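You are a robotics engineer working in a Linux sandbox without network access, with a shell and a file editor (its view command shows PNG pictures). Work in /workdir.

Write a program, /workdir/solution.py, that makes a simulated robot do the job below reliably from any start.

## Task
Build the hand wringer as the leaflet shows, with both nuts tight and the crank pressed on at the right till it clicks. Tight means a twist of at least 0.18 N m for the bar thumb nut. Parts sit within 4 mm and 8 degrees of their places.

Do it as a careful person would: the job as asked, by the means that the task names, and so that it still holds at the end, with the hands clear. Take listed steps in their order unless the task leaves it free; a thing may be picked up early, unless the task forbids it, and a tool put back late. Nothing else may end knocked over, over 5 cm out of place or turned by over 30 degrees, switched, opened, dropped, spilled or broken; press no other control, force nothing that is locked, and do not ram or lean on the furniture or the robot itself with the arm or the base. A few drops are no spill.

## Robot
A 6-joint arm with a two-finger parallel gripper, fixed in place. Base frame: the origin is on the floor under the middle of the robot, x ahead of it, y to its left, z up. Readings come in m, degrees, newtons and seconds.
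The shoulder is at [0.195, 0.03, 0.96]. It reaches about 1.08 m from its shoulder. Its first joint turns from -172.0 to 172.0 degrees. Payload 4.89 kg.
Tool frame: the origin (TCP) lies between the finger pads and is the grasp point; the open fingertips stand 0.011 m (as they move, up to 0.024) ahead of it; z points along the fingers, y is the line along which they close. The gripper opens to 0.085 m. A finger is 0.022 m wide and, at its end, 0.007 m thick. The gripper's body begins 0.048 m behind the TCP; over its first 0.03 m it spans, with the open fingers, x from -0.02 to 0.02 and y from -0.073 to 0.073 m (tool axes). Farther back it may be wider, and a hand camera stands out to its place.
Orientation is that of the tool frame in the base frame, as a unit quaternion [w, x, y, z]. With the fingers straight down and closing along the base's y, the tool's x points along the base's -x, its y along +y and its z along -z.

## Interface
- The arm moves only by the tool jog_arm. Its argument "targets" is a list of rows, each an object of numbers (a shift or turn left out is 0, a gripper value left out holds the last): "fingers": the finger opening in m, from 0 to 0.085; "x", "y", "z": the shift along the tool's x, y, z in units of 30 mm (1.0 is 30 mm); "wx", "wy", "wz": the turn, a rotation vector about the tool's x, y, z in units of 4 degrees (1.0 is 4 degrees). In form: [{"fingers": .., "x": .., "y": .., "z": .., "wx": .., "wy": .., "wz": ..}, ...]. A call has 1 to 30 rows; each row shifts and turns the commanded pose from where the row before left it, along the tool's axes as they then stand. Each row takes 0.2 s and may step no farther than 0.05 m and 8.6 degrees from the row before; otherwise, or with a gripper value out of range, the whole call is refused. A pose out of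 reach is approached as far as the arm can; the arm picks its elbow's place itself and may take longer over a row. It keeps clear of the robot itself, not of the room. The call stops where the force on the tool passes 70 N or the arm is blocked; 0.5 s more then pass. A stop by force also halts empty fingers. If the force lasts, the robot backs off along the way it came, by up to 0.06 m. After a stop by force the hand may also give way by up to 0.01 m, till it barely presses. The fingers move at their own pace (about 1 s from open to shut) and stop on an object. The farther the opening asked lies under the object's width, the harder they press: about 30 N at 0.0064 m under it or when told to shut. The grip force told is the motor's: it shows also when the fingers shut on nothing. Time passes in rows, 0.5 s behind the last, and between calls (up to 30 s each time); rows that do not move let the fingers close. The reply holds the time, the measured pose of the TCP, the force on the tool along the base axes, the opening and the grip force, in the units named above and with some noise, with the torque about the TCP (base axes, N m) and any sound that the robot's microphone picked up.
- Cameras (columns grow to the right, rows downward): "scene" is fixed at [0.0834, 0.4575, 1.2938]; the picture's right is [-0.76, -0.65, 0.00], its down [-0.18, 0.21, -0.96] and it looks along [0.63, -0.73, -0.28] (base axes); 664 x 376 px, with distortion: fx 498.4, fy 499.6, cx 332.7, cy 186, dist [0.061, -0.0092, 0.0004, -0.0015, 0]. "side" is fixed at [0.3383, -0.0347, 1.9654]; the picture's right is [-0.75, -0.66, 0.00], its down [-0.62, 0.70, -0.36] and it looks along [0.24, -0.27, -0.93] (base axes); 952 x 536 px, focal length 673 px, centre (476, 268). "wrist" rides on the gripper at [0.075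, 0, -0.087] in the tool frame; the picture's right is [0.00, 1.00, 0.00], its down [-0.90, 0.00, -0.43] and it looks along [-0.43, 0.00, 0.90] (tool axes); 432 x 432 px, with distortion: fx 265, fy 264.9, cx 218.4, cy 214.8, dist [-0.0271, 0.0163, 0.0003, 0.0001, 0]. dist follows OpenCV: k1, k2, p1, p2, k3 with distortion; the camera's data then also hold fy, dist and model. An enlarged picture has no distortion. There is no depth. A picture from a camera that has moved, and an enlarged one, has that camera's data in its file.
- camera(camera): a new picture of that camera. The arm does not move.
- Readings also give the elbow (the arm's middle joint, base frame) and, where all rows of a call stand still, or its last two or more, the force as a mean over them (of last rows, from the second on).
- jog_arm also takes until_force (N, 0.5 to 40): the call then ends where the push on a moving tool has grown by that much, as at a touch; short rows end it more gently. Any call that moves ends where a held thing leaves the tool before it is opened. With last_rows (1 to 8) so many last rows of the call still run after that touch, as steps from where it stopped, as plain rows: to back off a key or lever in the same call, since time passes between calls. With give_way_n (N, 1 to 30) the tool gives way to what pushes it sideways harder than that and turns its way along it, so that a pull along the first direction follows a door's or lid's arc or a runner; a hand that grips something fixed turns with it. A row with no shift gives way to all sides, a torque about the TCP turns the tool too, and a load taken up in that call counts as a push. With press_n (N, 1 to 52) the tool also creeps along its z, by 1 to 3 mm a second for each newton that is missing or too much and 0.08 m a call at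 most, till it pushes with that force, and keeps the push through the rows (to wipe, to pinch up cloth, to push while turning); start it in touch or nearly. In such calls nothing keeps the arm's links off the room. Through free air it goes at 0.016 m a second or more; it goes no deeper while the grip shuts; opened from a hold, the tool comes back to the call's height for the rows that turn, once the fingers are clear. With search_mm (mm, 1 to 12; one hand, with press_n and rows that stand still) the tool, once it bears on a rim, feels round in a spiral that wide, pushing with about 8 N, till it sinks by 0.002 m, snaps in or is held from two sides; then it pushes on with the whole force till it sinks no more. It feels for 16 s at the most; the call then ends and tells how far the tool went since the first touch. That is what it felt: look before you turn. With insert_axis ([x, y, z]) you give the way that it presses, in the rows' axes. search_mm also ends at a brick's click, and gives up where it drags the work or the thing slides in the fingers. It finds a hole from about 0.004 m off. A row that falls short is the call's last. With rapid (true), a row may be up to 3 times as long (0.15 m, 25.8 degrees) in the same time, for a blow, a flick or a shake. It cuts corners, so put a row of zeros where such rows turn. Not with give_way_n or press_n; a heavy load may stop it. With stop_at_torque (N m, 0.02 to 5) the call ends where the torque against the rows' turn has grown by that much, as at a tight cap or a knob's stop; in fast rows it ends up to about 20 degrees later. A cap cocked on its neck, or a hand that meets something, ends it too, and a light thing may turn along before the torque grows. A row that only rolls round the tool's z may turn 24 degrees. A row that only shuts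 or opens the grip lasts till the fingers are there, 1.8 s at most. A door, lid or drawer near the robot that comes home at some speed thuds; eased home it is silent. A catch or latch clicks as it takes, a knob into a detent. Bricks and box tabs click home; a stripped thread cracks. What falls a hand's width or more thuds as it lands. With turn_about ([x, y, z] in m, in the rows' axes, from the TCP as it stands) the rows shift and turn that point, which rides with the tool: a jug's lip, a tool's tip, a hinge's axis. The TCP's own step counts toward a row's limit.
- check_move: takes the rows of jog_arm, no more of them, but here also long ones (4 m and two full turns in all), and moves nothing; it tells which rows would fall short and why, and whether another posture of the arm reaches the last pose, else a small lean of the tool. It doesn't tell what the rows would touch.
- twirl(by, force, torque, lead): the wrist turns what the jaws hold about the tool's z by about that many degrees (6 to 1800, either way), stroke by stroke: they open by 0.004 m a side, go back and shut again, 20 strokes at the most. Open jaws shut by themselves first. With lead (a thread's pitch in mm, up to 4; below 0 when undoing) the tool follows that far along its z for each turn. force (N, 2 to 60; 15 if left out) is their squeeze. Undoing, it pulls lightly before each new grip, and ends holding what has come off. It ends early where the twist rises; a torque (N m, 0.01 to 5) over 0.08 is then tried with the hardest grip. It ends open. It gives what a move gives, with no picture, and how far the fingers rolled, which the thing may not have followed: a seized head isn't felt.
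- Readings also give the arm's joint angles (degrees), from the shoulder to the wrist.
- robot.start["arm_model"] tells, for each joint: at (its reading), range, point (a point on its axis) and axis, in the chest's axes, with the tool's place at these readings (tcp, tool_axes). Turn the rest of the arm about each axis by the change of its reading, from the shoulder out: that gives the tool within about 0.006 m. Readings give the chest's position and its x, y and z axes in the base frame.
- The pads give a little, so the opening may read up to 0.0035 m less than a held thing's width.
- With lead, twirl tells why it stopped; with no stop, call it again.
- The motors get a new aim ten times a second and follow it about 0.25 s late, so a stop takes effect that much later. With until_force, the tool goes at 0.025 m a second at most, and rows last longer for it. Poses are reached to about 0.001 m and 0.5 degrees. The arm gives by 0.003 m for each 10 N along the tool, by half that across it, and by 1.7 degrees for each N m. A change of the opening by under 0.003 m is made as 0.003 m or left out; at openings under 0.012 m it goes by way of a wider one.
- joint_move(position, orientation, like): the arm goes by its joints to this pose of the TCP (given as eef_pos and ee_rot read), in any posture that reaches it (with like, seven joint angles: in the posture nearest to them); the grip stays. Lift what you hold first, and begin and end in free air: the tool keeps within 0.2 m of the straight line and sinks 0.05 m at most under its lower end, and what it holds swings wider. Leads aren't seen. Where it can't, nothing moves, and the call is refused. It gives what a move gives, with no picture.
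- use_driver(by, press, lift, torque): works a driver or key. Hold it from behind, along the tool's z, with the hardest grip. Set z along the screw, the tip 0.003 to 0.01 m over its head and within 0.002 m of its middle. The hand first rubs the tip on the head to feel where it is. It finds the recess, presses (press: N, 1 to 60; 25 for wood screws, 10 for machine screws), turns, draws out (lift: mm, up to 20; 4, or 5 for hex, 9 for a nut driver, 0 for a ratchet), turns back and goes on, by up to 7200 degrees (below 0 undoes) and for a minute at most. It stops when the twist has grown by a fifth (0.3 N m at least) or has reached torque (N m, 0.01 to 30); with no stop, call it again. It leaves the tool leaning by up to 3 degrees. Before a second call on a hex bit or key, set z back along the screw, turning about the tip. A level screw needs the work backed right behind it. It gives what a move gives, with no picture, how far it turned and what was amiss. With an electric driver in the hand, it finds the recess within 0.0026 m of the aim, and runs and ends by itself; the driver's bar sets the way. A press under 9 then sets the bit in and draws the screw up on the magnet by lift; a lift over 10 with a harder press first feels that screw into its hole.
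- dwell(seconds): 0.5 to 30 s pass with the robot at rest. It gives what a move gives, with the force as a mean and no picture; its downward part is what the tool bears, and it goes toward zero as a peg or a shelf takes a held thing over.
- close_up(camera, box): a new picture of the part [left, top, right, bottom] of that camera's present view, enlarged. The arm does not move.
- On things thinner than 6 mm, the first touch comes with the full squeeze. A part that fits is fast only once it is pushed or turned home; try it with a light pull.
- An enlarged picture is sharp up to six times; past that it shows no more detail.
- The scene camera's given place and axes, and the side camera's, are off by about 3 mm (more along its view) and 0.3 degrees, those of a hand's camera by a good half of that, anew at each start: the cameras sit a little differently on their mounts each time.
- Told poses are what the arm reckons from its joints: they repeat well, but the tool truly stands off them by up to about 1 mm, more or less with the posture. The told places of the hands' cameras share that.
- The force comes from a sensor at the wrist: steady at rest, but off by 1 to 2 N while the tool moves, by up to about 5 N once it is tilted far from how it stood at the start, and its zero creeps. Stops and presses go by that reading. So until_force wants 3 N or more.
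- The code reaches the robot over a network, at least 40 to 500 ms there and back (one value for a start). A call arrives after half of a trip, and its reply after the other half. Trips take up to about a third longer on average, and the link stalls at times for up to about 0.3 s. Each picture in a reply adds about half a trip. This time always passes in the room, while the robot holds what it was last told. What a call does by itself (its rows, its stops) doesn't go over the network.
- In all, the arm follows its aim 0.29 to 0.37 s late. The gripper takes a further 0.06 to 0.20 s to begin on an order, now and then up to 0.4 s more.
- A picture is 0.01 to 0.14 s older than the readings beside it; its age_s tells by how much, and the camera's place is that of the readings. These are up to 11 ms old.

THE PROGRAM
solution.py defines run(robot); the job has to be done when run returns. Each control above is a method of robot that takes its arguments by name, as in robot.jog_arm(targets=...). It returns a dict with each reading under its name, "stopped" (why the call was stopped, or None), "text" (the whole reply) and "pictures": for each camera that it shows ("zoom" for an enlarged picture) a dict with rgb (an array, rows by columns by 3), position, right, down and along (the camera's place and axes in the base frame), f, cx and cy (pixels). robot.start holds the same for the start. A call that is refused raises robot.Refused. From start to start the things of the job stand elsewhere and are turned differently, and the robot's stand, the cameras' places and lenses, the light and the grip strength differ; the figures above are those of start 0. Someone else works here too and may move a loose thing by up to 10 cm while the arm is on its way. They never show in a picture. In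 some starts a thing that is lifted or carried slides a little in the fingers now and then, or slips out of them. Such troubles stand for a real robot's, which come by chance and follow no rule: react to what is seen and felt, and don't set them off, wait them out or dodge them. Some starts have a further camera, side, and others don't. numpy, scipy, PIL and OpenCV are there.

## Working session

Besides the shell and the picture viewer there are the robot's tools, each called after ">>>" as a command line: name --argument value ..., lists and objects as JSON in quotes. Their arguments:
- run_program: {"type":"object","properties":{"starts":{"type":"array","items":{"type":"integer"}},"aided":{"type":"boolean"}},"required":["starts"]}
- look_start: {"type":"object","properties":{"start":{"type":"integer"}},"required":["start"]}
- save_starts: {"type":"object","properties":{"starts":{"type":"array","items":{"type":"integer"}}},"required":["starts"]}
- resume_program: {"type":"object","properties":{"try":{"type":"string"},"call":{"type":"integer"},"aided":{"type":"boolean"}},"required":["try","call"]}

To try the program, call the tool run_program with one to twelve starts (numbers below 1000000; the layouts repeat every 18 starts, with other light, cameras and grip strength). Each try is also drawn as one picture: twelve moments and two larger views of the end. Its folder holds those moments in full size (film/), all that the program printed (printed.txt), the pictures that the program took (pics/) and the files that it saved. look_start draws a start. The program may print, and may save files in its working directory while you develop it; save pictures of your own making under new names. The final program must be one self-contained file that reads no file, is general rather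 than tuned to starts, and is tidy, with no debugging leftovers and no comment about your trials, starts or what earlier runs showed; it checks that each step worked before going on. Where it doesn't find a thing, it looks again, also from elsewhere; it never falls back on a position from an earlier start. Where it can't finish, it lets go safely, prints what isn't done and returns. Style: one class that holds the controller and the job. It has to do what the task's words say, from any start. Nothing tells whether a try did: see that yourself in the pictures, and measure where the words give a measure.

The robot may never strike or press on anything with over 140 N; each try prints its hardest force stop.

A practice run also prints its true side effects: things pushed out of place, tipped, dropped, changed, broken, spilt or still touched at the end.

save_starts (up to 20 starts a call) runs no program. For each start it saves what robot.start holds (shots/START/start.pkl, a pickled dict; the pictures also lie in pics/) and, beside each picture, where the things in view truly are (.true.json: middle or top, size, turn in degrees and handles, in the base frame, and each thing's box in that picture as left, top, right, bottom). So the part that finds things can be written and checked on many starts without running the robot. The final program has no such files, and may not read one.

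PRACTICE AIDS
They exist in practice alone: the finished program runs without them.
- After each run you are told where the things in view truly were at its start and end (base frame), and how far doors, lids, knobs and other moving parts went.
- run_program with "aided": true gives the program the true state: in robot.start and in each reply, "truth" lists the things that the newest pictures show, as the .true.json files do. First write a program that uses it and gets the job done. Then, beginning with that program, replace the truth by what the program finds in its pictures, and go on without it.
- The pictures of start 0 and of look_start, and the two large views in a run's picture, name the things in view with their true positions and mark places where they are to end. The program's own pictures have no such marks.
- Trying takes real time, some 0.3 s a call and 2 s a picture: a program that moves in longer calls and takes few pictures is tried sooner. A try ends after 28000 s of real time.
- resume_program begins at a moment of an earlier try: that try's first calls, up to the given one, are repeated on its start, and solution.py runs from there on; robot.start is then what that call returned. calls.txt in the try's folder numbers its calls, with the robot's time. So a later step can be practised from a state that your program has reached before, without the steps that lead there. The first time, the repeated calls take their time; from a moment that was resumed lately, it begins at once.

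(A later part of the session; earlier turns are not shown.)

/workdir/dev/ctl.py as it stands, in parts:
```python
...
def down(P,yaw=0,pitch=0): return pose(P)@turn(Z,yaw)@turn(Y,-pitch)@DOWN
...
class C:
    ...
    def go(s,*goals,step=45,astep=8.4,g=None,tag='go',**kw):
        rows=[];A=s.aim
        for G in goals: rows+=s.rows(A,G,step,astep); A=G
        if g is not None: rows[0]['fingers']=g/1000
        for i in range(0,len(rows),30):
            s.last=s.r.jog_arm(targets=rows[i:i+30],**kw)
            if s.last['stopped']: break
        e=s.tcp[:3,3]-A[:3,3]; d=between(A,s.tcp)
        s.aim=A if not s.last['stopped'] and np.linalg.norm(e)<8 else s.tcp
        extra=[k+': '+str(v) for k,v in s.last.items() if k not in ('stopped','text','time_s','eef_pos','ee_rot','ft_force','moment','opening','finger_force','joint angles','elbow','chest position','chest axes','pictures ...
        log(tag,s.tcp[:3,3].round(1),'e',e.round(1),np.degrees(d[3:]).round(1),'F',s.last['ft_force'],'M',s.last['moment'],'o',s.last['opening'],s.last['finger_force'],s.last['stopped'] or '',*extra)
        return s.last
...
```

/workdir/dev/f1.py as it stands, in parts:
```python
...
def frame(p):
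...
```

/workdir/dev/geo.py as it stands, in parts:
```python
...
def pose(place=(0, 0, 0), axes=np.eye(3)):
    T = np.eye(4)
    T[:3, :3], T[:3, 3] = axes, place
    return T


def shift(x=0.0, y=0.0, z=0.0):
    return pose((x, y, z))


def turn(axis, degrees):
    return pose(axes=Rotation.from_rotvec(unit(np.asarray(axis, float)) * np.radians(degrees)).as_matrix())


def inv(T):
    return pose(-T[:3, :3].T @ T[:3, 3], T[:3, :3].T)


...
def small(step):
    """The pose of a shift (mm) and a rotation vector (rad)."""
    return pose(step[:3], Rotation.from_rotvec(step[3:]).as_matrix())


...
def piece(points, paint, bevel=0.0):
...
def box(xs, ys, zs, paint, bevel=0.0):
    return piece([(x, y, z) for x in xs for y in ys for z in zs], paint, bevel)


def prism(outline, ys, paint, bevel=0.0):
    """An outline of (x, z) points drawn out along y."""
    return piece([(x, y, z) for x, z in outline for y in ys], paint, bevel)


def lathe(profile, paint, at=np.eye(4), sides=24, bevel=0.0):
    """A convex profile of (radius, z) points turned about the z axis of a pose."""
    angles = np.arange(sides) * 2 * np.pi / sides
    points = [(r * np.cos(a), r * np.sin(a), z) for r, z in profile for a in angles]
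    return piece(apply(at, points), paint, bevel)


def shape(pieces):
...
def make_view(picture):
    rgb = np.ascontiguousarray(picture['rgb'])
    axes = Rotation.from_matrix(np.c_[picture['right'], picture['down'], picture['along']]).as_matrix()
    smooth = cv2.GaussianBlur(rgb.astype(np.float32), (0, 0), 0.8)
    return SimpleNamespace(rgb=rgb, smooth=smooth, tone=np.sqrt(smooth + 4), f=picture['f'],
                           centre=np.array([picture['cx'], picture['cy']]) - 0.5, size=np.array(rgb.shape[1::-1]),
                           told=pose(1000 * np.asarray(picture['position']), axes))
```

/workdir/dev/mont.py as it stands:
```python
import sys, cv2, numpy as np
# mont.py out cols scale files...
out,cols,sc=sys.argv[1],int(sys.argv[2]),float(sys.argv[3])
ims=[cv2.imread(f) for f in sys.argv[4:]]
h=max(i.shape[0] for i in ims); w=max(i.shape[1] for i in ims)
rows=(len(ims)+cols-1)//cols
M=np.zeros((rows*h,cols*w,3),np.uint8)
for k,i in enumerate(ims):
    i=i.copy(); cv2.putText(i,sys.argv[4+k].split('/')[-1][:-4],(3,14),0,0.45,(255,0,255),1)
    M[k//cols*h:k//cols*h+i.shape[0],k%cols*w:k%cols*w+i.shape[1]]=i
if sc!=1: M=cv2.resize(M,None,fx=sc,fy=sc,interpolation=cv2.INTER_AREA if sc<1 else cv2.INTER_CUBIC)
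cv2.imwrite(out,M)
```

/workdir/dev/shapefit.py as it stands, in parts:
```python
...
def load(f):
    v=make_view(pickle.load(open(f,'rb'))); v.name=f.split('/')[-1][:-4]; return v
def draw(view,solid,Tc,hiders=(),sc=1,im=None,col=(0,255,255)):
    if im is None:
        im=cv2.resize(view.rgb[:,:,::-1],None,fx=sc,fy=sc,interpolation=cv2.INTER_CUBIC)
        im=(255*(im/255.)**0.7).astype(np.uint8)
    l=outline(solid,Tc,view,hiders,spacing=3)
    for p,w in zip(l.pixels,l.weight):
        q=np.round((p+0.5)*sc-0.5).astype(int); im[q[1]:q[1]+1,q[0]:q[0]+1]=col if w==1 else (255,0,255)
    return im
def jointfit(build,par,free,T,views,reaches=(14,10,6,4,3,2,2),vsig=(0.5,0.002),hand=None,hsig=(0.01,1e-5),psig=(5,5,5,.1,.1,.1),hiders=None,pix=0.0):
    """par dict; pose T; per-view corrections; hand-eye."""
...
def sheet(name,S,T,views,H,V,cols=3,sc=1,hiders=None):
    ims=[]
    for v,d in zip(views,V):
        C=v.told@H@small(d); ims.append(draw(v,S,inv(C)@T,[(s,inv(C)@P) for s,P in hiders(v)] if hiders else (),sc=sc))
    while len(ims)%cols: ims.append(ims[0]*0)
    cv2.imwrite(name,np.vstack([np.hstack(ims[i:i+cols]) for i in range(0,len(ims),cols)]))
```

View /workdir/my/m.png

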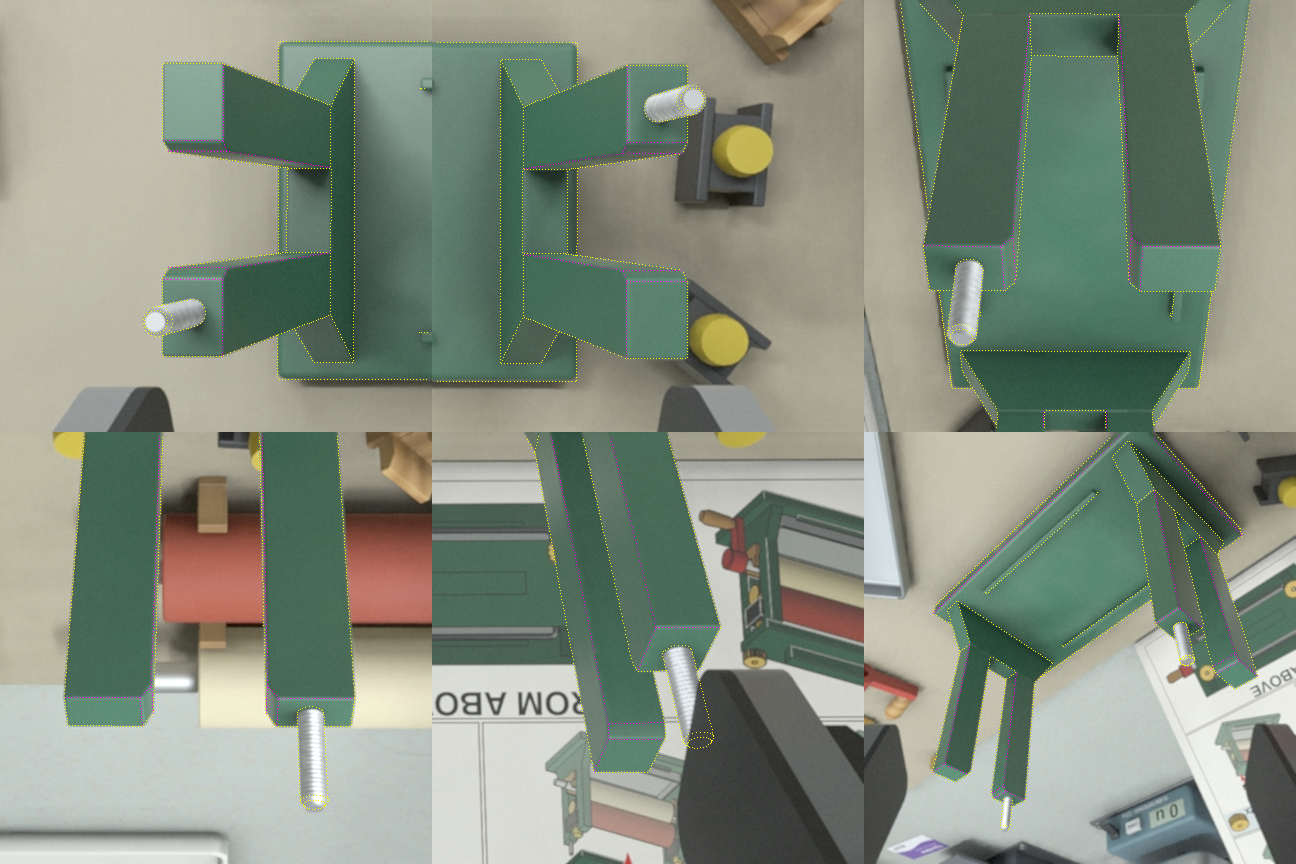

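```bash
cd /workdir/dev; export OMP_NUM_THREADS=1; cat > f2.py <<'EOF'
from shapefit import *
import glob
H=pickle.load(open('H005.pkl','rb'))
def V5(n): return [load(f) for f in sorted(glob.glob(f'/workdir/runs/005_start9/{n}[0-9]*.pkl'))]
# long direction (35) along x, 23 along y
def bb(p):
    p=SimpleNamespace(**p); P=[box((-p.bx,p.bx),(-p.y0,p.y0),(0,p.bz),'wood')]
    for s in (-1,1):
        P.append(box((-p.fx,p.fx),(s*p.y0,s*p.y1),(0,p.fz),'wood',0.6))
        P.append(prism([(s*p.x0,p.bz),(s*p.bx,p.bz),(s*p.bx,p.top),(s*p.cx,p.top),(s*p.x0,p.cz)],(-p.uy,p.uy),'wood',0.3))
    return shape(P)
def pb(p):
    p=SimpleNamespace(**p); P=[box((-p.bx,p.bx),(-p.y0,p.y0),(0,p.bz),'black',0.0)]
    for s in (-1,1): P.append(box((-p.fx,p.fx),(s*p.y0,s*p.y1),(0,p.fz),'black',0.7))
    P.append(lathe([(p.r0,p.bz),(p.r1,(p.bz+p.top)/2),(p.r2,p.top)],'yellow'))
    return shape(P)
def nut(p):
    p=SimpleNamespace(**p); return shape([lathe([(p.r,0),(p.r,p.h)],'brass',sides=36),lathe([(p.b,-0.02),(p.b,p.h+0.02)],'hole')])
def crank(p):
    p=SimpleNamespace(**p)
    return shape([lathe([(p.r,0),(p.r,p.h)],'red',bevel=0.8,sides=32),box((p.r-2,p.L),(-p.w,p.w),(p.a0,p.a1),'red',1.2),
      lathe([(p.k0,p.a1),(p.k1,p.z1),(p.k2,p.z2),(p.k3,p.z3)],'wood',shift(p.hx)),lathe([(p.b,-0.02),(p.b,1)],'hole')])
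def bar(p):
    p=SimpleNamespace(**p)
    return shape([box((-p.x,p.x),(-p.y,p.y),(0,p.z),'green'),box((-p.rx,p.rx),(-p.ry,p.ry),(p.z-2,p.rz),'green',1.8)]+[lathe([(p.b,-0.02),(p.b,p.z+0.02)],'hole',shift(-s*p.sx,s*p.sy)) for s in (-1,1)])
AY=turn(X,-90)
def dr(p):
    p=SimpleNamespace(**p)
    return shape([lathe([(p.r,-p.l),(p.r,p.l)],'cream',AY,48),lathe([(p.s,-p.s1),(p.s,p.s0)],'steel',AY),lathe([(p.t,-p.t1),(p.t,-p.s1)],'steel',AY)])
def pr(p):
    p=SimpleNamespace(**p)
    return shape([lathe([(p.r,-p.l),(p.r,p.l)],'red',AY,48),lathe([(p.s,-p.b0),(p.s,p.b0)],'steel',AY)]+[lathe([(p.b,s*p.b0),(p.b,s*p.b1)],'brass',AY,32,0.6) for s in (-1,1)])
J=dict(bb=(bb,dict(bx=12.5,y0=8,bz=11,fx=17.5,y1=11.5,fz=12,x0=6.6,top=27,cx=10,cz=22,uy=11.5),shift(358,-182,892)@turn(Z,37+90)),
 pb=(pb,dict(bx=12.5,y0=8,bz=22,fx=17.5,y1=11.5,fz=22,r0=8,r1=8.6,r2=7.5,top=34),shift(530,-140,892)@turn(Z,-95+90)),
 nut=(nut,dict(r=12.1,h=14,b=3),shift(532,-605,892)),
 crank=(crank,dict(r=12,h=20,L=57,w=6,a0=0,a1=7,k0=5,k1=8,z1=18,k2=8.4,z2=42,k3=5.5,z3=50,hx=50,b=5),shift(513,-540,903)@turn(Z,6)@turn(X,90)@turn(Z,-4)@shift(-22.5,0,-25)),
 bar=(bar,dict(x=31,y=102,z=10,rx=7,ry=52,rz=26,b=3.6,sx=23,sy=90),shift(454,-668,892)@turn(Z,90)),
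 dr=(dr,dict(r=19,l=77,s=6,s0=100,s1=112,t=5,t1=132),shift(490-16,20,915)@turn(Z,90)),
 pr=(pr,dict(r=19,l=77,s=6,b=12,b0=82,b1=99),shift(490,-60,915)@turn(Z,90)))
if __name__=='__main__':
  ims=[]
  for n in sys.argv[1:]:
    f,par,T=J[n]; views=V5(n); print('==',n)
    kw=dict(hand=H,vsig=(0.25,0.0003),psig=(5,5,1,.1,.1,.1))
    _,T,_,V=jointfit(f,par,[],T,views,reaches=(24,18,12,8),**kw)
    par,T,_,V=jointfit(f,par,list(par),T,views,reaches=(10,8,6,4,3,2),**kw)
    k=[0,1,2,4] if len(views)<6 else [0,1,2,6]
    sheet('/workdir/my/t.png',f(par),T,[views[i] for i in k],H,[V[i] for i in k],cols=4); ims.append(cv2.imread('/workdir/my/t.png'))
  cv2.imwrite('/workdir/my/m.png',np.vstack(ims))
EOF
time python3 f2.py bb pb crank
```

```text
== bb
{}
pose [ 357.8  -181.53  891.83] [ 1.0000e-01 -1.0000e-01  1.2685e+02]
[('bb0', 556, 0.35), ('bb1', 703, 0.43), ('bb2', 548, 0.41), ('bb3', 737, 0.34), ('bb4', 684, 0.36)]
{'bx': '12.51±0.02', 'y0': '7.59±0.03', 'bz': '13.82±0.07', 'fx': '17.39±0.04', 'y1': '11.63±0.02', 'fz': '13.47±0.08', 'x0': '6.38±0.02', 'top': '26.61±0.08', 'cx': '8.92±0.03', 'cz': '21.62±0.13', 'uy': '11.53±0.02'}
pose [ 357.8  -181.53  892.07] [-1.0000e-01 -2.5000e-01  1.2688e+02]
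[('bb0', 498, 0.86), ('bb1', 711, 0.78), ('bb2', 541, 0.83), ('bb3', 783, 0.81), ('bb4', 643, 0.78)]
== pb
{}
pose [ 529.81 -139.57  891.74] [ 0.24 -0.11 -4.93]
[('pb0', 337, 0.74), ('pb1', 388, 0.61), ('pb2', 388, 0.77), ('pb3', 400, 0.77), ('pb4', 347, 0.78)]
{'bx': '12.57±0.04', 'y0': '7.61±0.05', 'bz': '21.76±0.14', 'fx': '17.34±0.04', 'y1': '11.56±0.03', 'fz': '21.69±0.12', 'r0': '7.52±0.08', 'r1': '8.55±0.04', 'r2': '7.57±0.03', 'top': '33.66±0.11'}
pose [ 529.63 -139.59  892.21] [ 0.07  0.06 -4.96]
[('pb0', 335, 0.84), ('pb1', 383, 0.74), ('pb2', 381, 0.89), ('pb3', 384, 0.86), ('pb4', 341, 0.82)]
== crank
{}
pose [ 486.55 -517.37  905.82] [88.13 10.18 -1.4 ]
[('crank0', 397, 0.23), ('crank1', 318, 0.4), ('crank2', 407, 0.36), ('crank3', 418, 0.25), ('crank4', 373, 0.37)]
{'r': '12.02±0.04', 'h': '21.03±0.08', 'L': '54.97±0.12', 'w': '7.05±0.07', 'a0': '0.28±0.09', 'a1': '8.42±0.10', 'k0': '4.86±0.16', 'k1': '7.58±0.08', 'z1': '16.22±0.54', 'k2': '9.05±0.06', 'z2': '41.90±0.32', 'k3': '5.91±0.13', 'z3': '50.09±0.14', 'hx': '47.98±0.09', 'b': '4.30±0.25'}
pose [ 487.89 -517.11  903.56] [87.69  8.53  0.91]
[('crank0', 405, 0.66), ('crank1', 332, 0.74), ('crank2', 409, 0.73), ('crank3', 431, 0.58), ('crank4', 385, 0.81)]
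real	0m8.522s
user	0m8.435s
sys	0m0.064s
```

View /workdir/my/m.png

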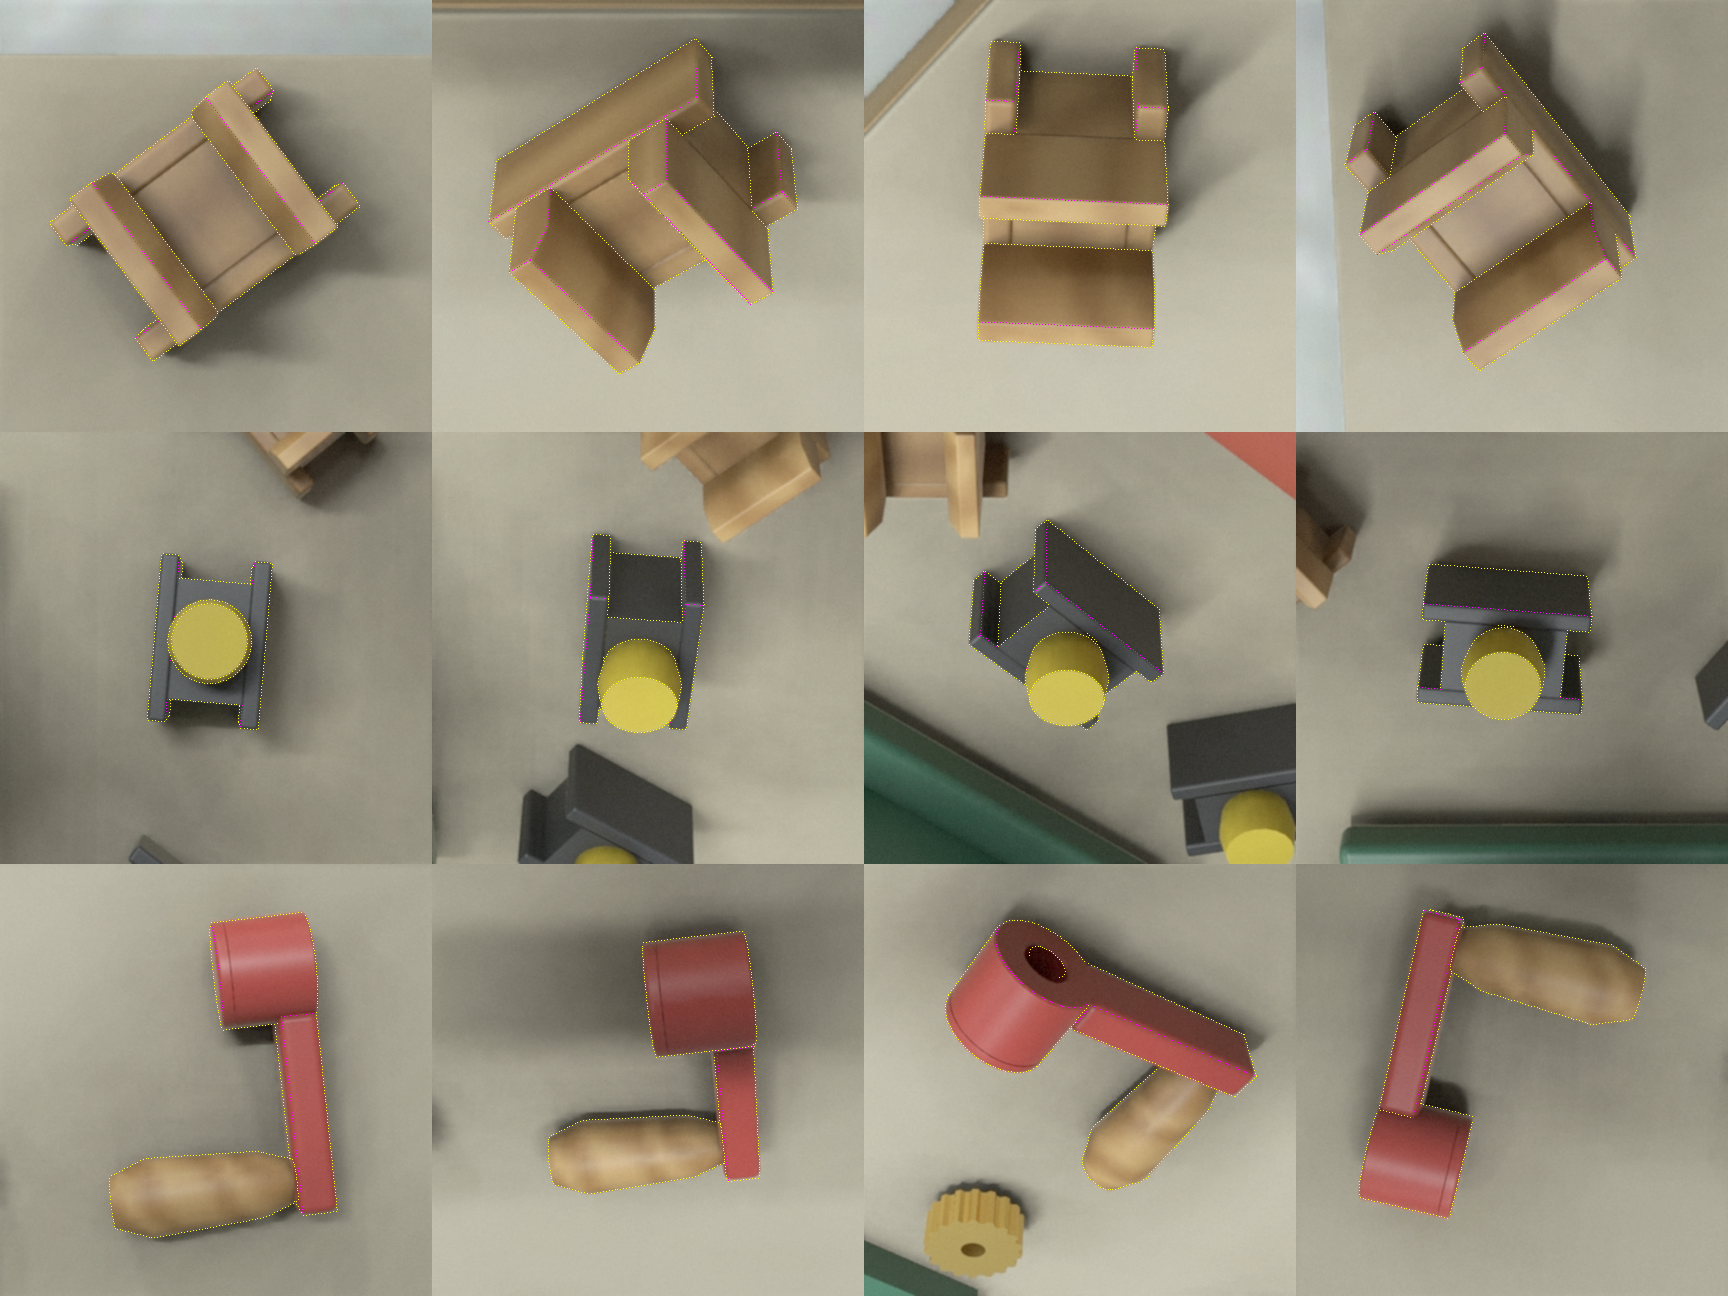

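```bash
cd /workdir/dev; export OMP_NUM_THREADS=1; python3 f2.py nut bar dr pr | grep -v "^\[(\|^{}"; python3 -c "
import cv2
m=cv2.imread('../my/m.png'); cv2.imwrite('../my/m.png',cv2.resize(m,None,fx=0.75,fy=0.75,interpolation=cv2.INTER_AREA))"; cd ../runs/005_start9; python3 ../../dev/mont.py ../../my/m2.png 4 0.9 pan0e0.png pan3e0.png pan3e2.png dr2e2.png fing85.png fing38.png fing14.png fing5.png
```

```text
== nut
pose [ 532.26 -604.43  893.23] [-1.8  -1.12 16.86]
{'r': '13.22±0.02', 'h': '11.62±0.10', 'b': '3.23±0.02'}
pose [ 532.06 -604.48  894.33] [-0.09  0.08  7.15]
== bar
pose [ 454.06 -667.3   892.88] [ 5.000e-02 -8.000e-02  8.961e+01]
{'x': '30.97±0.03', 'y': '101.93±0.09', 'z': '10.59±0.10', 'rx': '8.05±0.08', 'ry': '51.65±0.32', 'rz': '25.14±0.16', 'b': '3.67±0.06', 'sx': '22.95±0.09', 'sy': '89.97±0.12'}
pose [ 454.11 -667.33  892.33] [ 3.000e-02 -3.000e-02  8.959e+01]
== dr
pose [477.1   20.3  914.78] [ 5.04 -5.26 89.87]
{'r': '19.04±0.03', 'l': '77.16±0.10', 's': '6.03±0.04', 's0': '103.38±0.13', 's1': '109.26±0.20', 't': '4.79±0.07', 't1': '127.54±0.20'}
pose [477.16  20.23 914.65] [ 6.6  -6.73 89.82]
== pr
pose [489.48 -59.7  914.47] [ 12.4  -12.88  89.42]
{'r': '18.95±0.03', 'l': '77.03±0.10', 's': '5.99±0.12', 'b': '12.37±0.03', 'b0': '82.55±0.11', 'b1': '98.59±0.11'}
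pose [489.36 -59.64 914.69] [ 10.8  -11.1   89.56]
```

View /workdir/my/m.png

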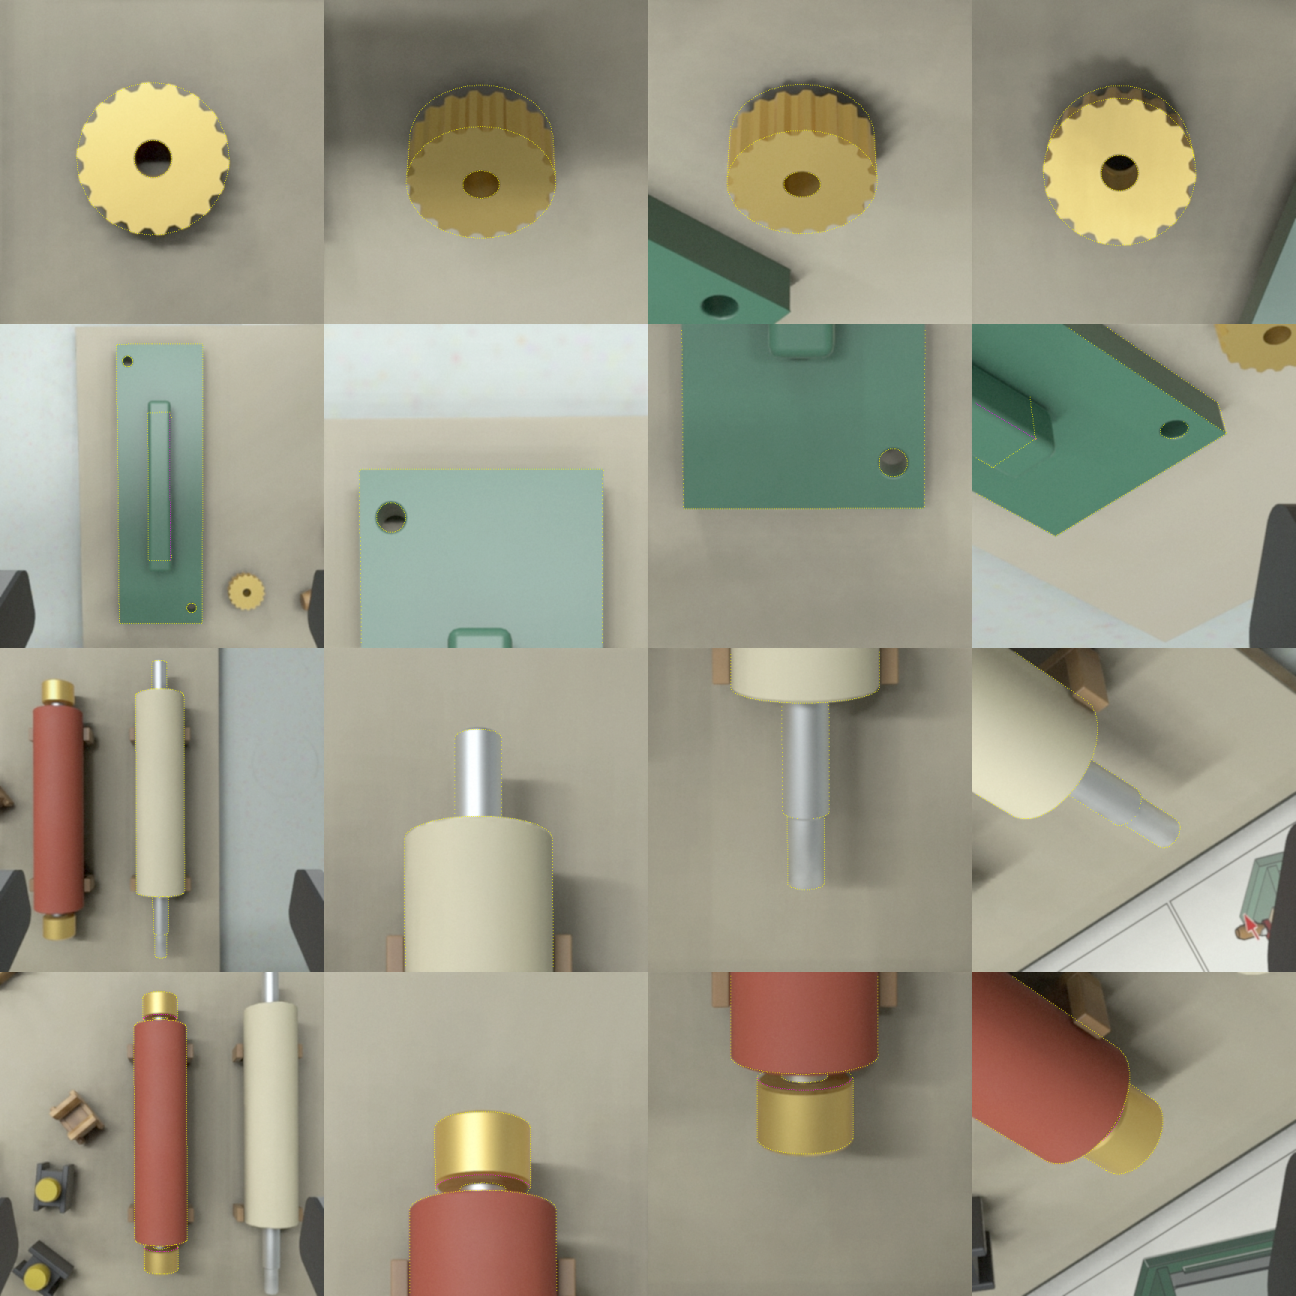

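View /workdir/my/m2.png

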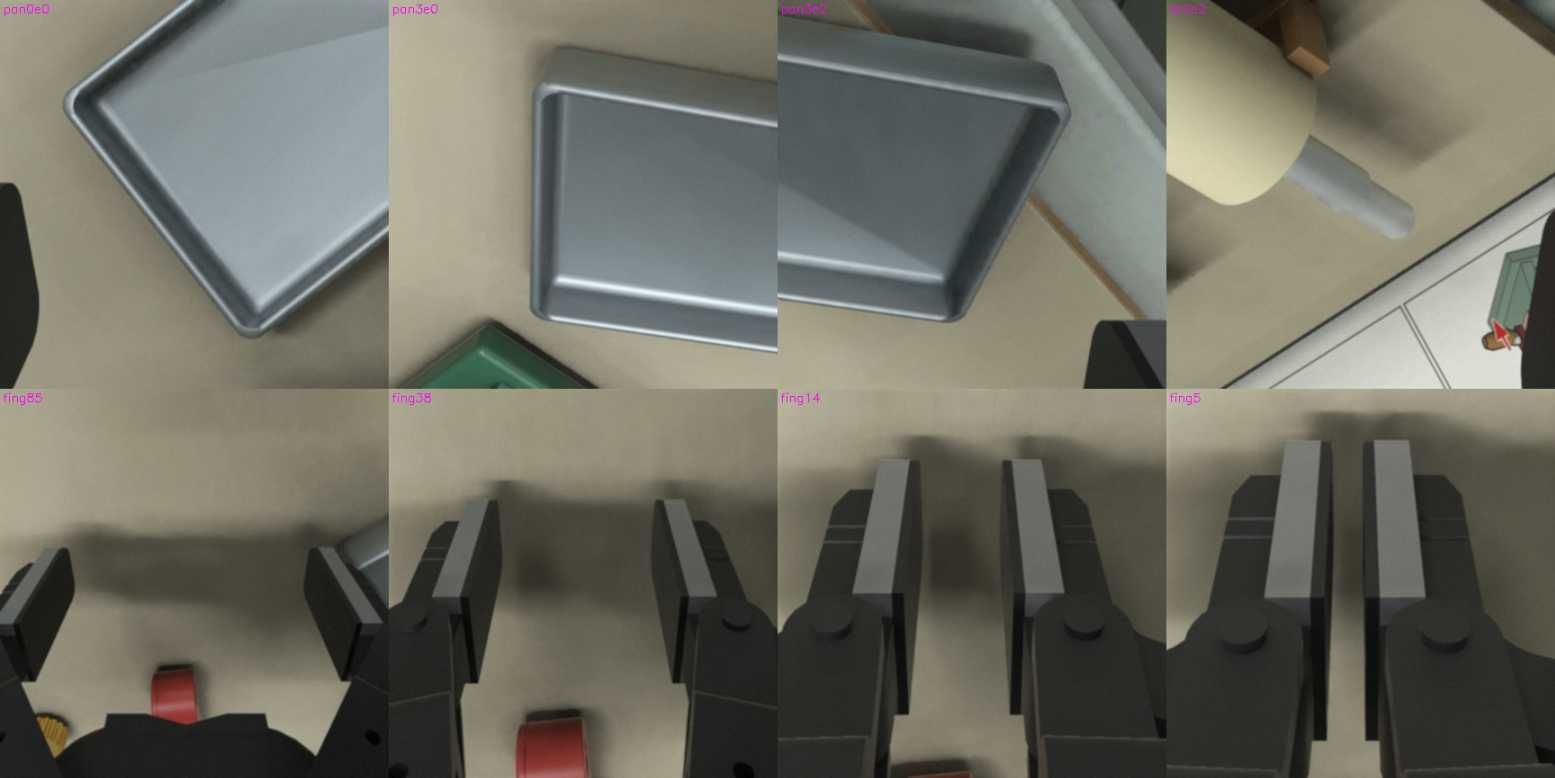

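```bash
cd /workdir/dev; export OMP_NUM_THREADS=1; cat > parts.py <<'EOF'


# ---------------------------------------------------------------- the kit, in the axes of the built wringer:
# x from front to back, y along the rollers to the left, z up from the work board

ALONG_Y = turn(X, -90)
SIDES = (1, -1)


def frame_shape():
    pieces = [box((-58, 58), (-110, 110), (3, 15), 'green', 2.0)]
    for s in SIDES:
        ys = (83 * s, 97 * s)
        pieces.append(box((41 * s, 45 * s), (-60, 60), (14, 18.5), 'green', 0.8))
        pieces.append(prism([(-52, 15), (52, 15), (33, 49.6), (-33, 49.6)], ys, 'green'))
        for t in SIDES:
            post = [(13 * t, 49.6), (33 * t, 49.6), (33 * t, 155), (15.5 * t, 155), (13 * t, 152)]
            pieces.append(prism(post, ys, 'green', 0.5))
        pieces.append(lathe([(3, 155), (3, 175.6), (2.3, 176.4)], 'steel', shift(-23 * s, 90 * s), 16))
    return shape(pieces)


def pan_shape():
    pieces = [box((-37.5, 37.5), (-79.5, 79.5), (0, 2), 'steel')]
    for s in SIDES:
        pieces.append(box((37.5 * s, 40 * s), (-77, 77), (0, 18), 'steel', 1.1))
        pieces.append(box((-35, 35), (79.5 * s, 82 * s), (0, 18), 'steel', 1.1))
        for t in SIDES:
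            corner = [(37.5, 77), (40, 77), (38.6, 80.6), (35, 82), (35, 79.5)]
            pieces.append(piece([(x * s, y * t, z) for x, y in corner for z in (0, 17.6)], 'steel', 0.3))
    return shape(pieces)


def bearing_shape():
    pieces = [box((-12.5, 12.5), (-7.6, 7.6), (0, 13.8), 'wood')]
    for s in SIDES:
        pieces.append(box((-17.4, 17.4), (7.6 * s, 11.6 * s), (0, 13.7), 'wood', 0.6))
        wall = [(6.4 * s, 13.8), (12.5 * s, 13.8), (12.5 * s, 26.8), (9 * s, 26.8), (6.4 * s, 21.8)]
        pieces.append(prism(wall, (-11.55, 11.55), 'wood', 0.3))
    return shape(pieces)


def pressure_block_shape():
    return shape([box((-12.5, 12.5), (-7.6, 7.6), (0, 21.9), 'black'),
                  lathe([(7.5, 21.9), (8.55, 28), (7.55, 33.9)], 'yellow', sides=20)]
                 + [box((-17.4, 17.4), (7.6 * s, 11.6 * s), (0, 21.9), 'black', 0.7) for s in SIDES])


def drive_roller_shape():
    return shape([lathe([(19, -77), (19, 77)], 'cream', ALONG_Y, 40),
                  lathe([(6, -109.5), (6, 103.6)], 'steel', ALONG_Y, 20),
                  lathe([(4.8, -127.8), (4.8, -109.5)], 'steel', ALONG_Y, 20)])


def pressure_roller_shape():
    return shape([lathe([(19, -77), (19, 77)], 'red', ALONG_Y, 40), lathe([(6, -83), (6, 83)], 'steel', ALONG_Y, 12)]
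                 + [lathe([(12.4, 82.8 * s), (12.4, 98.8 * s)], 'brass', ALONG_Y, 28, 0.6) for s in SIDES])


def bar_shape():
    return shape([box((-31, 31), (-102, 102), (0, 10), 'green'), box((-8, 8), (-60, 60), (7, 25.6), 'green', 1.8)]
                 + [lathe([(3.7, -0.02), (3.7, 10.02)], 'hole', shift(-23 * s, 90 * s), 16) for s in SIDES])


def nut_shape():
    return shape([lathe([(12.9, -7), (12.9, 7)], 'brass', sides=32), lathe([(3.2, -7.02), (3.2, 7.02)], 'hole')])


def crank_shape():
    """The bore opens towards +y at the origin, and the arm hangs down."""
    return shape([lathe([(12, -21), (12, 0)], 'red', ALONG_Y, 28, 0.8),
                  box((-7, 7), (-8.2, -0.1), (-55, -10), 'red', 1.2),
                  lathe([(4.9, -8.2), (7.6, -16), (9, -42), (5.9, -50)], 'wood', shift(z=-48) @ ALONG_Y, 16),
                  lathe([(5, -1), (5, 0.02)], 'hole', ALONG_Y, 20)])


def fingertip(opening):
    """How far the fingertips stand ahead of the TCP."""
    return np.sqrt(57.5 ** 2 - (opening / 2 - 5.7) ** 2) - 33.2


def strut(a, b, radius, half_width):
    """A link of the gripper between two (y, z) points."""
    ring = radius * np.array([(np.cos(t), np.sin(t)) for t in np.arange(8) * np.pi / 4 + 0.1])
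    return [(x, y, z) for y, z in np.vstack([a + ring, b + ring]) for x in (-half_width, half_width)]


def hand_shape(opening):
    """The gripper with its camera and the arm's last joint, in the tool's axes."""
    gap, tip = opening / 2, fingertip(opening)
    knuckle, heel = np.array([gap + 7.5, tip - 44.5]), np.array([gap + 25.5, tip - 51])
    swing = np.radians(46) * (1 - opening / 85)
    elbow = np.array([30.6, -83.5]) + 37.3 * np.array([np.cos(swing - 0.12), np.sin(swing - 0.12)])
    finger = [[(x, y, z) for x in (-11, 11) for y in (gap, gap + 7.3) for z in (tip - 37.5, tip)],
              [(x, gap + y, tip + z) for x in (-8, 8) for y, z in ((7, -1), (11, -2), (14, -8), (15, -40), (7, -40))],
              strut(knuckle, heel, 6.5, 14), strut(knuckle, np.array([13.2, -77.5]), 6.5, 19.5),
              strut(heel, elbow, 6.5, 14), strut(elbow, np.array([30.6, -83.5]), 6.5, 10)]
    pieces = [piece(np.array(points) * (1, s, 1), 'hand') for points in finger for s in SIDES]
    palm = [(x, y * s, z) for x in (-17.5, 17.5) for s in SIDES for y, z in ((18, -63), (42, -84), (38, -100))]
    return shape(pieces + [piece(palm, 'hand'), lathe([(38, -92), (38, -150)], 'hand', sides=12),
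                           lathe([(42, -150), (42, -300)], 'hand', sides=12),
                           box((-56, -36), (-12, 12), (-112, -72), 'hand'),
                           prism([(36, -122), (36, -106), (62, -86), (86, -74), (99, -100), (74, -113)], (-15, 15), 'hand')])
EOF
cat > f3.py <<'EOF'
from shapefit import *
import glob
exec(open('parts.py').read())
H=pickle.load(open('H005.pkl','rb'))
def pan(p):
    p=SimpleNamespace(**p)
    pieces = [box((-p.xi, p.xi), (-p.yi, p.yi), (0, p.f), 'steel')]
    for s in SIDES:
        pieces.append(box((p.xi * s, p.x * s), (-77, 77), (0, p.h), 'steel', 1.1))
        pieces.append(box((-35, 35), (p.yi * s, p.y * s), (0, p.h), 'steel', 1.1))
    return shape(pieces)
views=[load(f) for f in sorted(glob.glob('/workdir/runs/005_start9/pan*.pkl'))]
par=dict(x=40,y=82,xi=37.5,yi=79.5,h=18,f=2); T=shift(387,-369,892)@turn(Z,128-90)
kw=dict(hand=H,vsig=(0.25,0.0003),psig=(5,5,.3,.1,.1,.1))
_,T,_,V=jointfit(pan,par,[],T,views,reaches=(12,8,4,3),**kw)
par,T,_,V=jointfit(pan,par,list(par),T,views,reaches=(4,3,2),**kw)
ims=[]
for i in (1,6,7): ims.append(draw(views[i],pan_shape(),inv(views[i].told@H@small(V[i]))@T))
for g in (85,38,14):
    p=pickle.load(open(f'/workdir/runs/005_start9/fing{g}.pkl','rb')); v=make_view(p)
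    ims.append(draw(v,hand_shape(p['opening']*1000),inv(v.told@H)@p['tcp']))
    print((inv(p['tcp'])@v.told).round(4)[:3].tolist())
for n in ('front_85','front_23','side_23'):
    v=load(f'/workdir/runs/004_start16/g_{n}.pkl'); st=pickle.load(open(f'/workdir/runs/004_start16/g_{n}_st.pkl','rb')); q=st['ee_rot']
    im=draw(v,hand_shape(st['opening']*1000),inv(v.told)@pose(1000*np.array(st['eef_pos']),Rotation.from_quat(q[1:]+q[:1]).as_matrix()))
    ims.append(cv2.resize(im[:,150:150+376],(432,432)))
cv2.imwrite('/workdir/my/m.png',np.vstack([np.hstack(ims[i:i+3]) for i in (0,3,6)]))
EOF
python3 f3.py
```

```text
{}
pose [ 386.95 -368.8   891.11] [2.000e-02 3.600e-01 3.806e+01]
[('pan0', 762, 0.66), ('pan0e0', 516, 0.51), ('pan0e2', 509, 0.44), ('pan1', 733, 0.76), ('pan2', 698, 0.6), ('pan3', 742, 0.77), ('pan3e0', 605, 0.65), ('pan3e2', 634, 0.73), ('pan4', 755, 0.46)]
{'x': '39.54±0.04', 'y': '81.81±0.07', 'xi': '37.13±0.04', 'yi': '78.86±0.07', 'h': '18.27±0.13', 'f': '1.76±0.16'}
pose [ 386.99 -368.65  891.45] [ 0.18 -0.28 38.01]
[('pan0', 762, 0.66), ('pan0e0', 525, 0.5), ('pan0e2', 515, 0.64), ('pan1', 734, 0.83), ('pan2', 703, 0.69), ('pan3', 747, 0.79), ('pan3e0', 605, 0.69), ('pan3e2', 631, 0.63), ('pan4', 756, 0.66)]
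[[-0.0014, -0.9024, -0.4309, 75.9279], [1.0, -0.0011, -0.001, -0.448], [0.0004, -0.4309, 0.9024, -86.652]]
[[-0.0014, -0.9024, -0.4309, 75.9279], [1.0, -0.0011, -0.001, -0.448], [0.0004, -0.4309, 0.9024, -86.652]]
[[-0.0014, -0.9024, -0.4309, 75.9277], [1.0, -0.0011, -0.001, -0.448], [0.0004, -0.4309, 0.9024, -86.752]]
```

View /workdir/my/m.png

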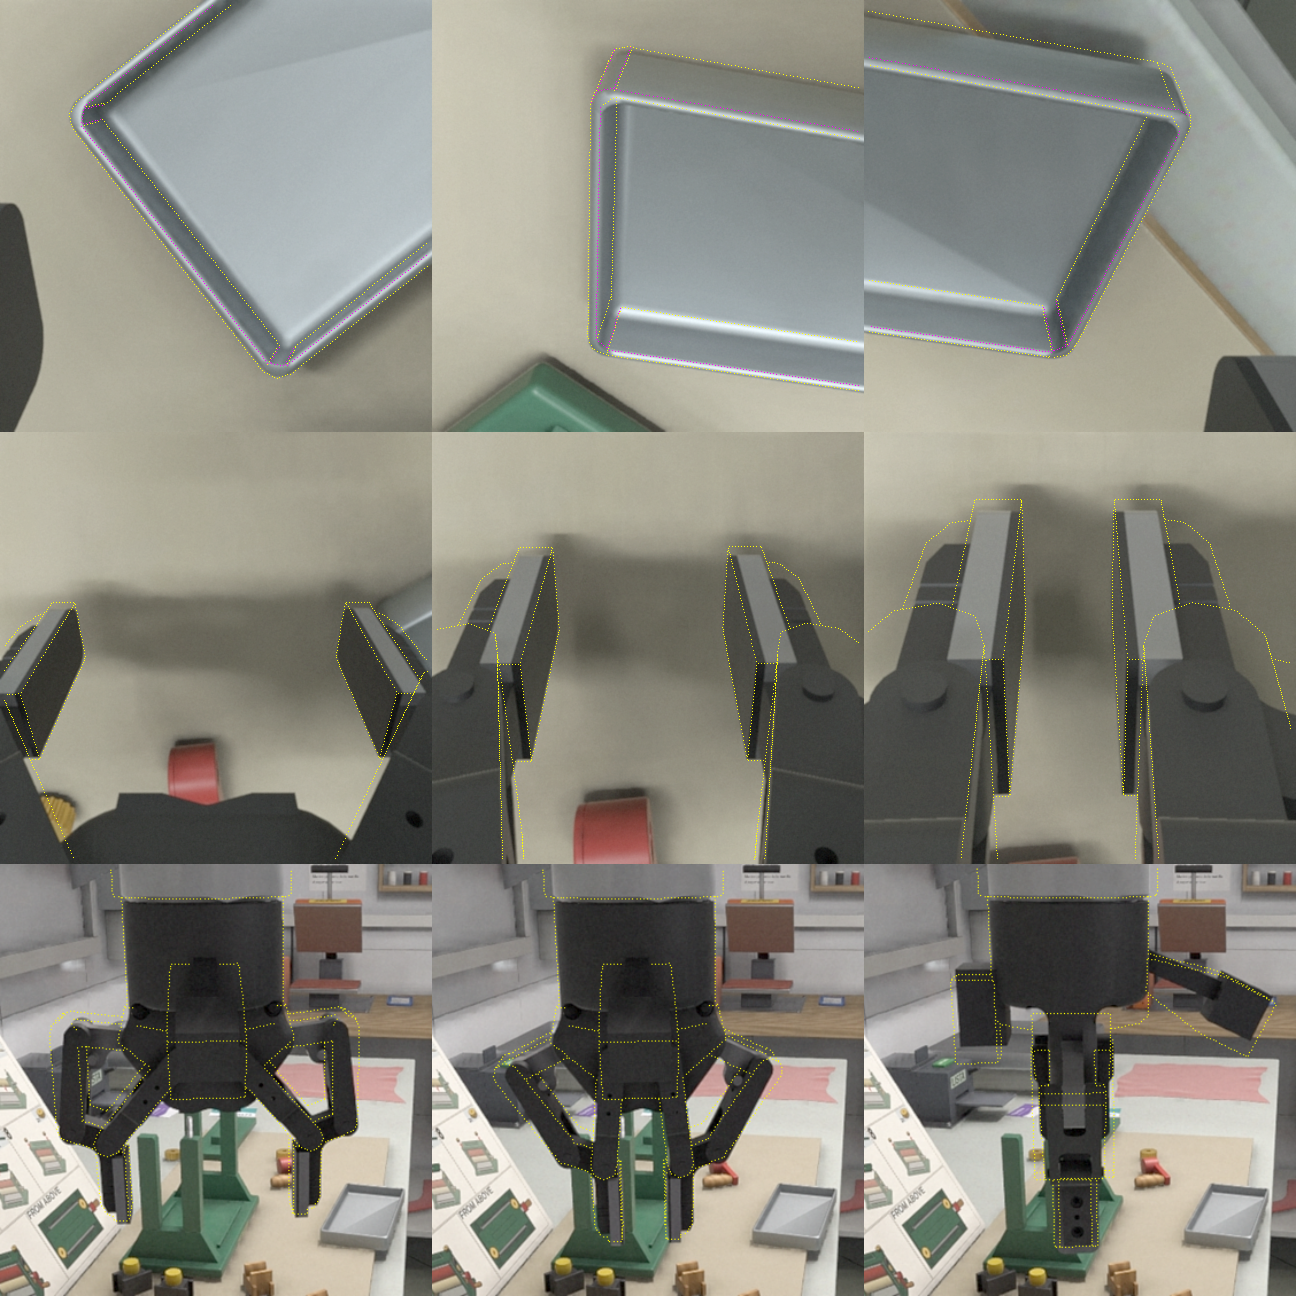

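```bash
cd /workdir
cd dev; cat > t.py <<'EOF'
import pickle,numpy as np,cv2,json
ims=[]
for s,F in ((2,(550,-250)),(7,(600,-250)),(4,(550,-400))):
    c=pickle.load(open(f'../shots/{s}/start.pkl','rb'))['pictures']['side']
    xs=np.arange(-300,450,1.5); ys=np.arange(500,-750,-1.5)
    XX,YY=np.meshgrid(xs[::-1],ys,indexing='ij')
    P=np.dstack([XX+F[0],YY+F[1],XX*0+886])/1000-c['position']
    z=P@c['along']; u=c['f']*(P@c['right'])/z+c['cx']-.5; v=c['f']*(P@c['down'])/z+c['cy']-.5
    im=cv2.remap(c['rgb'][:,:,::-1].copy(),u.astype('f4'),v.astype('f4'),1)
    for x in range(-300,450,100): r=int((xs[-1]-x)/1.5); im[r,::4]=(255,0,255); cv2.putText(im,str(x),(0,r),0,.4,(255,0,255))
    for y in range(-700,500,100): r=int((500-y)/1.5); im[::4,r]=(255,0,255); cv2.putText(im,str(y),(r,12),0,.4,(255,0,255))
    ims.append(im)
    if s==2:
        def bp(u,v,zz):
            d=c['along']+c['right']*(u-c['cx'])/c['f']+c['down']*(v-c['cy'])/c['f']; p=c['position']+d*(zz/1000-c['position'][2])/d[2]; return (p*1000-[F[0],F[1],0]).round()
        print('shelf',bp(100,469,1419),bp(900,476,1419)); print('leaflet top',bp(515,431,1145),bp(752,433,1145),'foot',bp(509,333,885),bp(707,334,885))
        print('board',bp(338,197,892),bp(340,328,892))
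for s in (2,9):
  for cam in ('side','scene','wrist'):
    for t in json.load(open(f'../shots/{s}/pics/000_{cam}.true.json'))['things']:
        if 'leaflet' in t['name'] or 'board' in t['name'] or 'frame' in t['name']: print(t['name'],t['centre'],t['size'])
cv2.imwrite('../my/m.png',np.hstack(ims[1:]))
import sys; sys.path.insert(0,'.')
from shapefit import *
p=pickle.load(open('/workdir/runs/005_start9/fing85.pkl','rb')); v=make_view(p); H=pickle.load(open('H005.pkl','rb')); C=inv(p['tcp'])@v.told@H
for px in ((118,362),(296,362),(70,410)):
    d=C[:3,:3]@np.r_[(np.array(px)-v.centre)/v.f,1]; print([ (C[:3,3]+d*(x-C[0,3])/d[0]).round(1) for x in (14,17.5,30)])
EOF
python3 t.py
```

```text
shelf [ 219. -564. 1419.] [ 222.  418. 1419.]
leaflet top [ 250.  -31. 1145.] [ 252.  388. 1145.] foot [100. -28. 885.] [102. 429. 885.]
board [-217. -428.  892.] [  89. -420.  892.]
hand wringer leaflet [0.75, -0.07, 1.013] [0.42, 0.193, 0.265]
wringer frame [0.55, -0.25, 0.98] [0.22, 0.116, 0.177]
hand wringer work board [0.49, -0.28, 0.896] [0.8, 0.31, 0.033]
hand wringer leaflet [0.75, -0.07, 1.013] [0.42, 0.193, 0.265]
wringer frame [0.55, -0.25, 0.98] [0.22, 0.116, 0.177]
hand wringer work board [0.49, -0.28, 0.896] [0.8, 0.31, 0.033]
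hand wringer leaflet [0.75, -0.07, 1.013] [0.42, 0.193, 0.265]
wringer frame [0.55, -0.25, 0.98] [0.22, 0.116, 0.177]
hand wringer work board [0.49, -0.28, 0.896] [0.8, 0.31, 0.033]
wringer frame [0.55, -0.3, 0.98] [0.22, 0.116, 0.177]
hand wringer work board [0.49, -0.33, 0.896] [0.8, 0.31, 0.033]
hand wringer leaflet [0.75, -0.12, 1.013] [0.42, 0.193, 0.265]
wringer frame [0.55, -0.3, 0.98] [0.22, 0.116, 0.177]
hand wringer work board [0.49, -0.33, 0.896] [0.8, 0.31, 0.033]
hand wringer leaflet [0.75, -0.12, 1.013] [0.42, 0.193, 0.265]
wringer frame [0.55, -0.3, 0.98] [0.22, 0.116, 0.177]
hand wringer work board [0.49, -0.33, 0.896] [0.8, 0.31, 0.033]
hand wringer leaflet [0.75, -0.12, 1.013] [0.42, 0.193, 0.265]
[array([ 14. , -14.5, -51.1]), array([ 17.5, -13.6, -53.3]), array([ 30. , -10.4, -61.1])]
[array([ 14. ,  14.7, -51.2]), array([ 17.5,  14. , -53.4]), array([ 30. ,  11.3, -61.2])]
[array([ 14. , -20. , -58.1]), array([ 17.5, -18.8, -59.9]), array([ 30. , -14.5, -66.4])]
```

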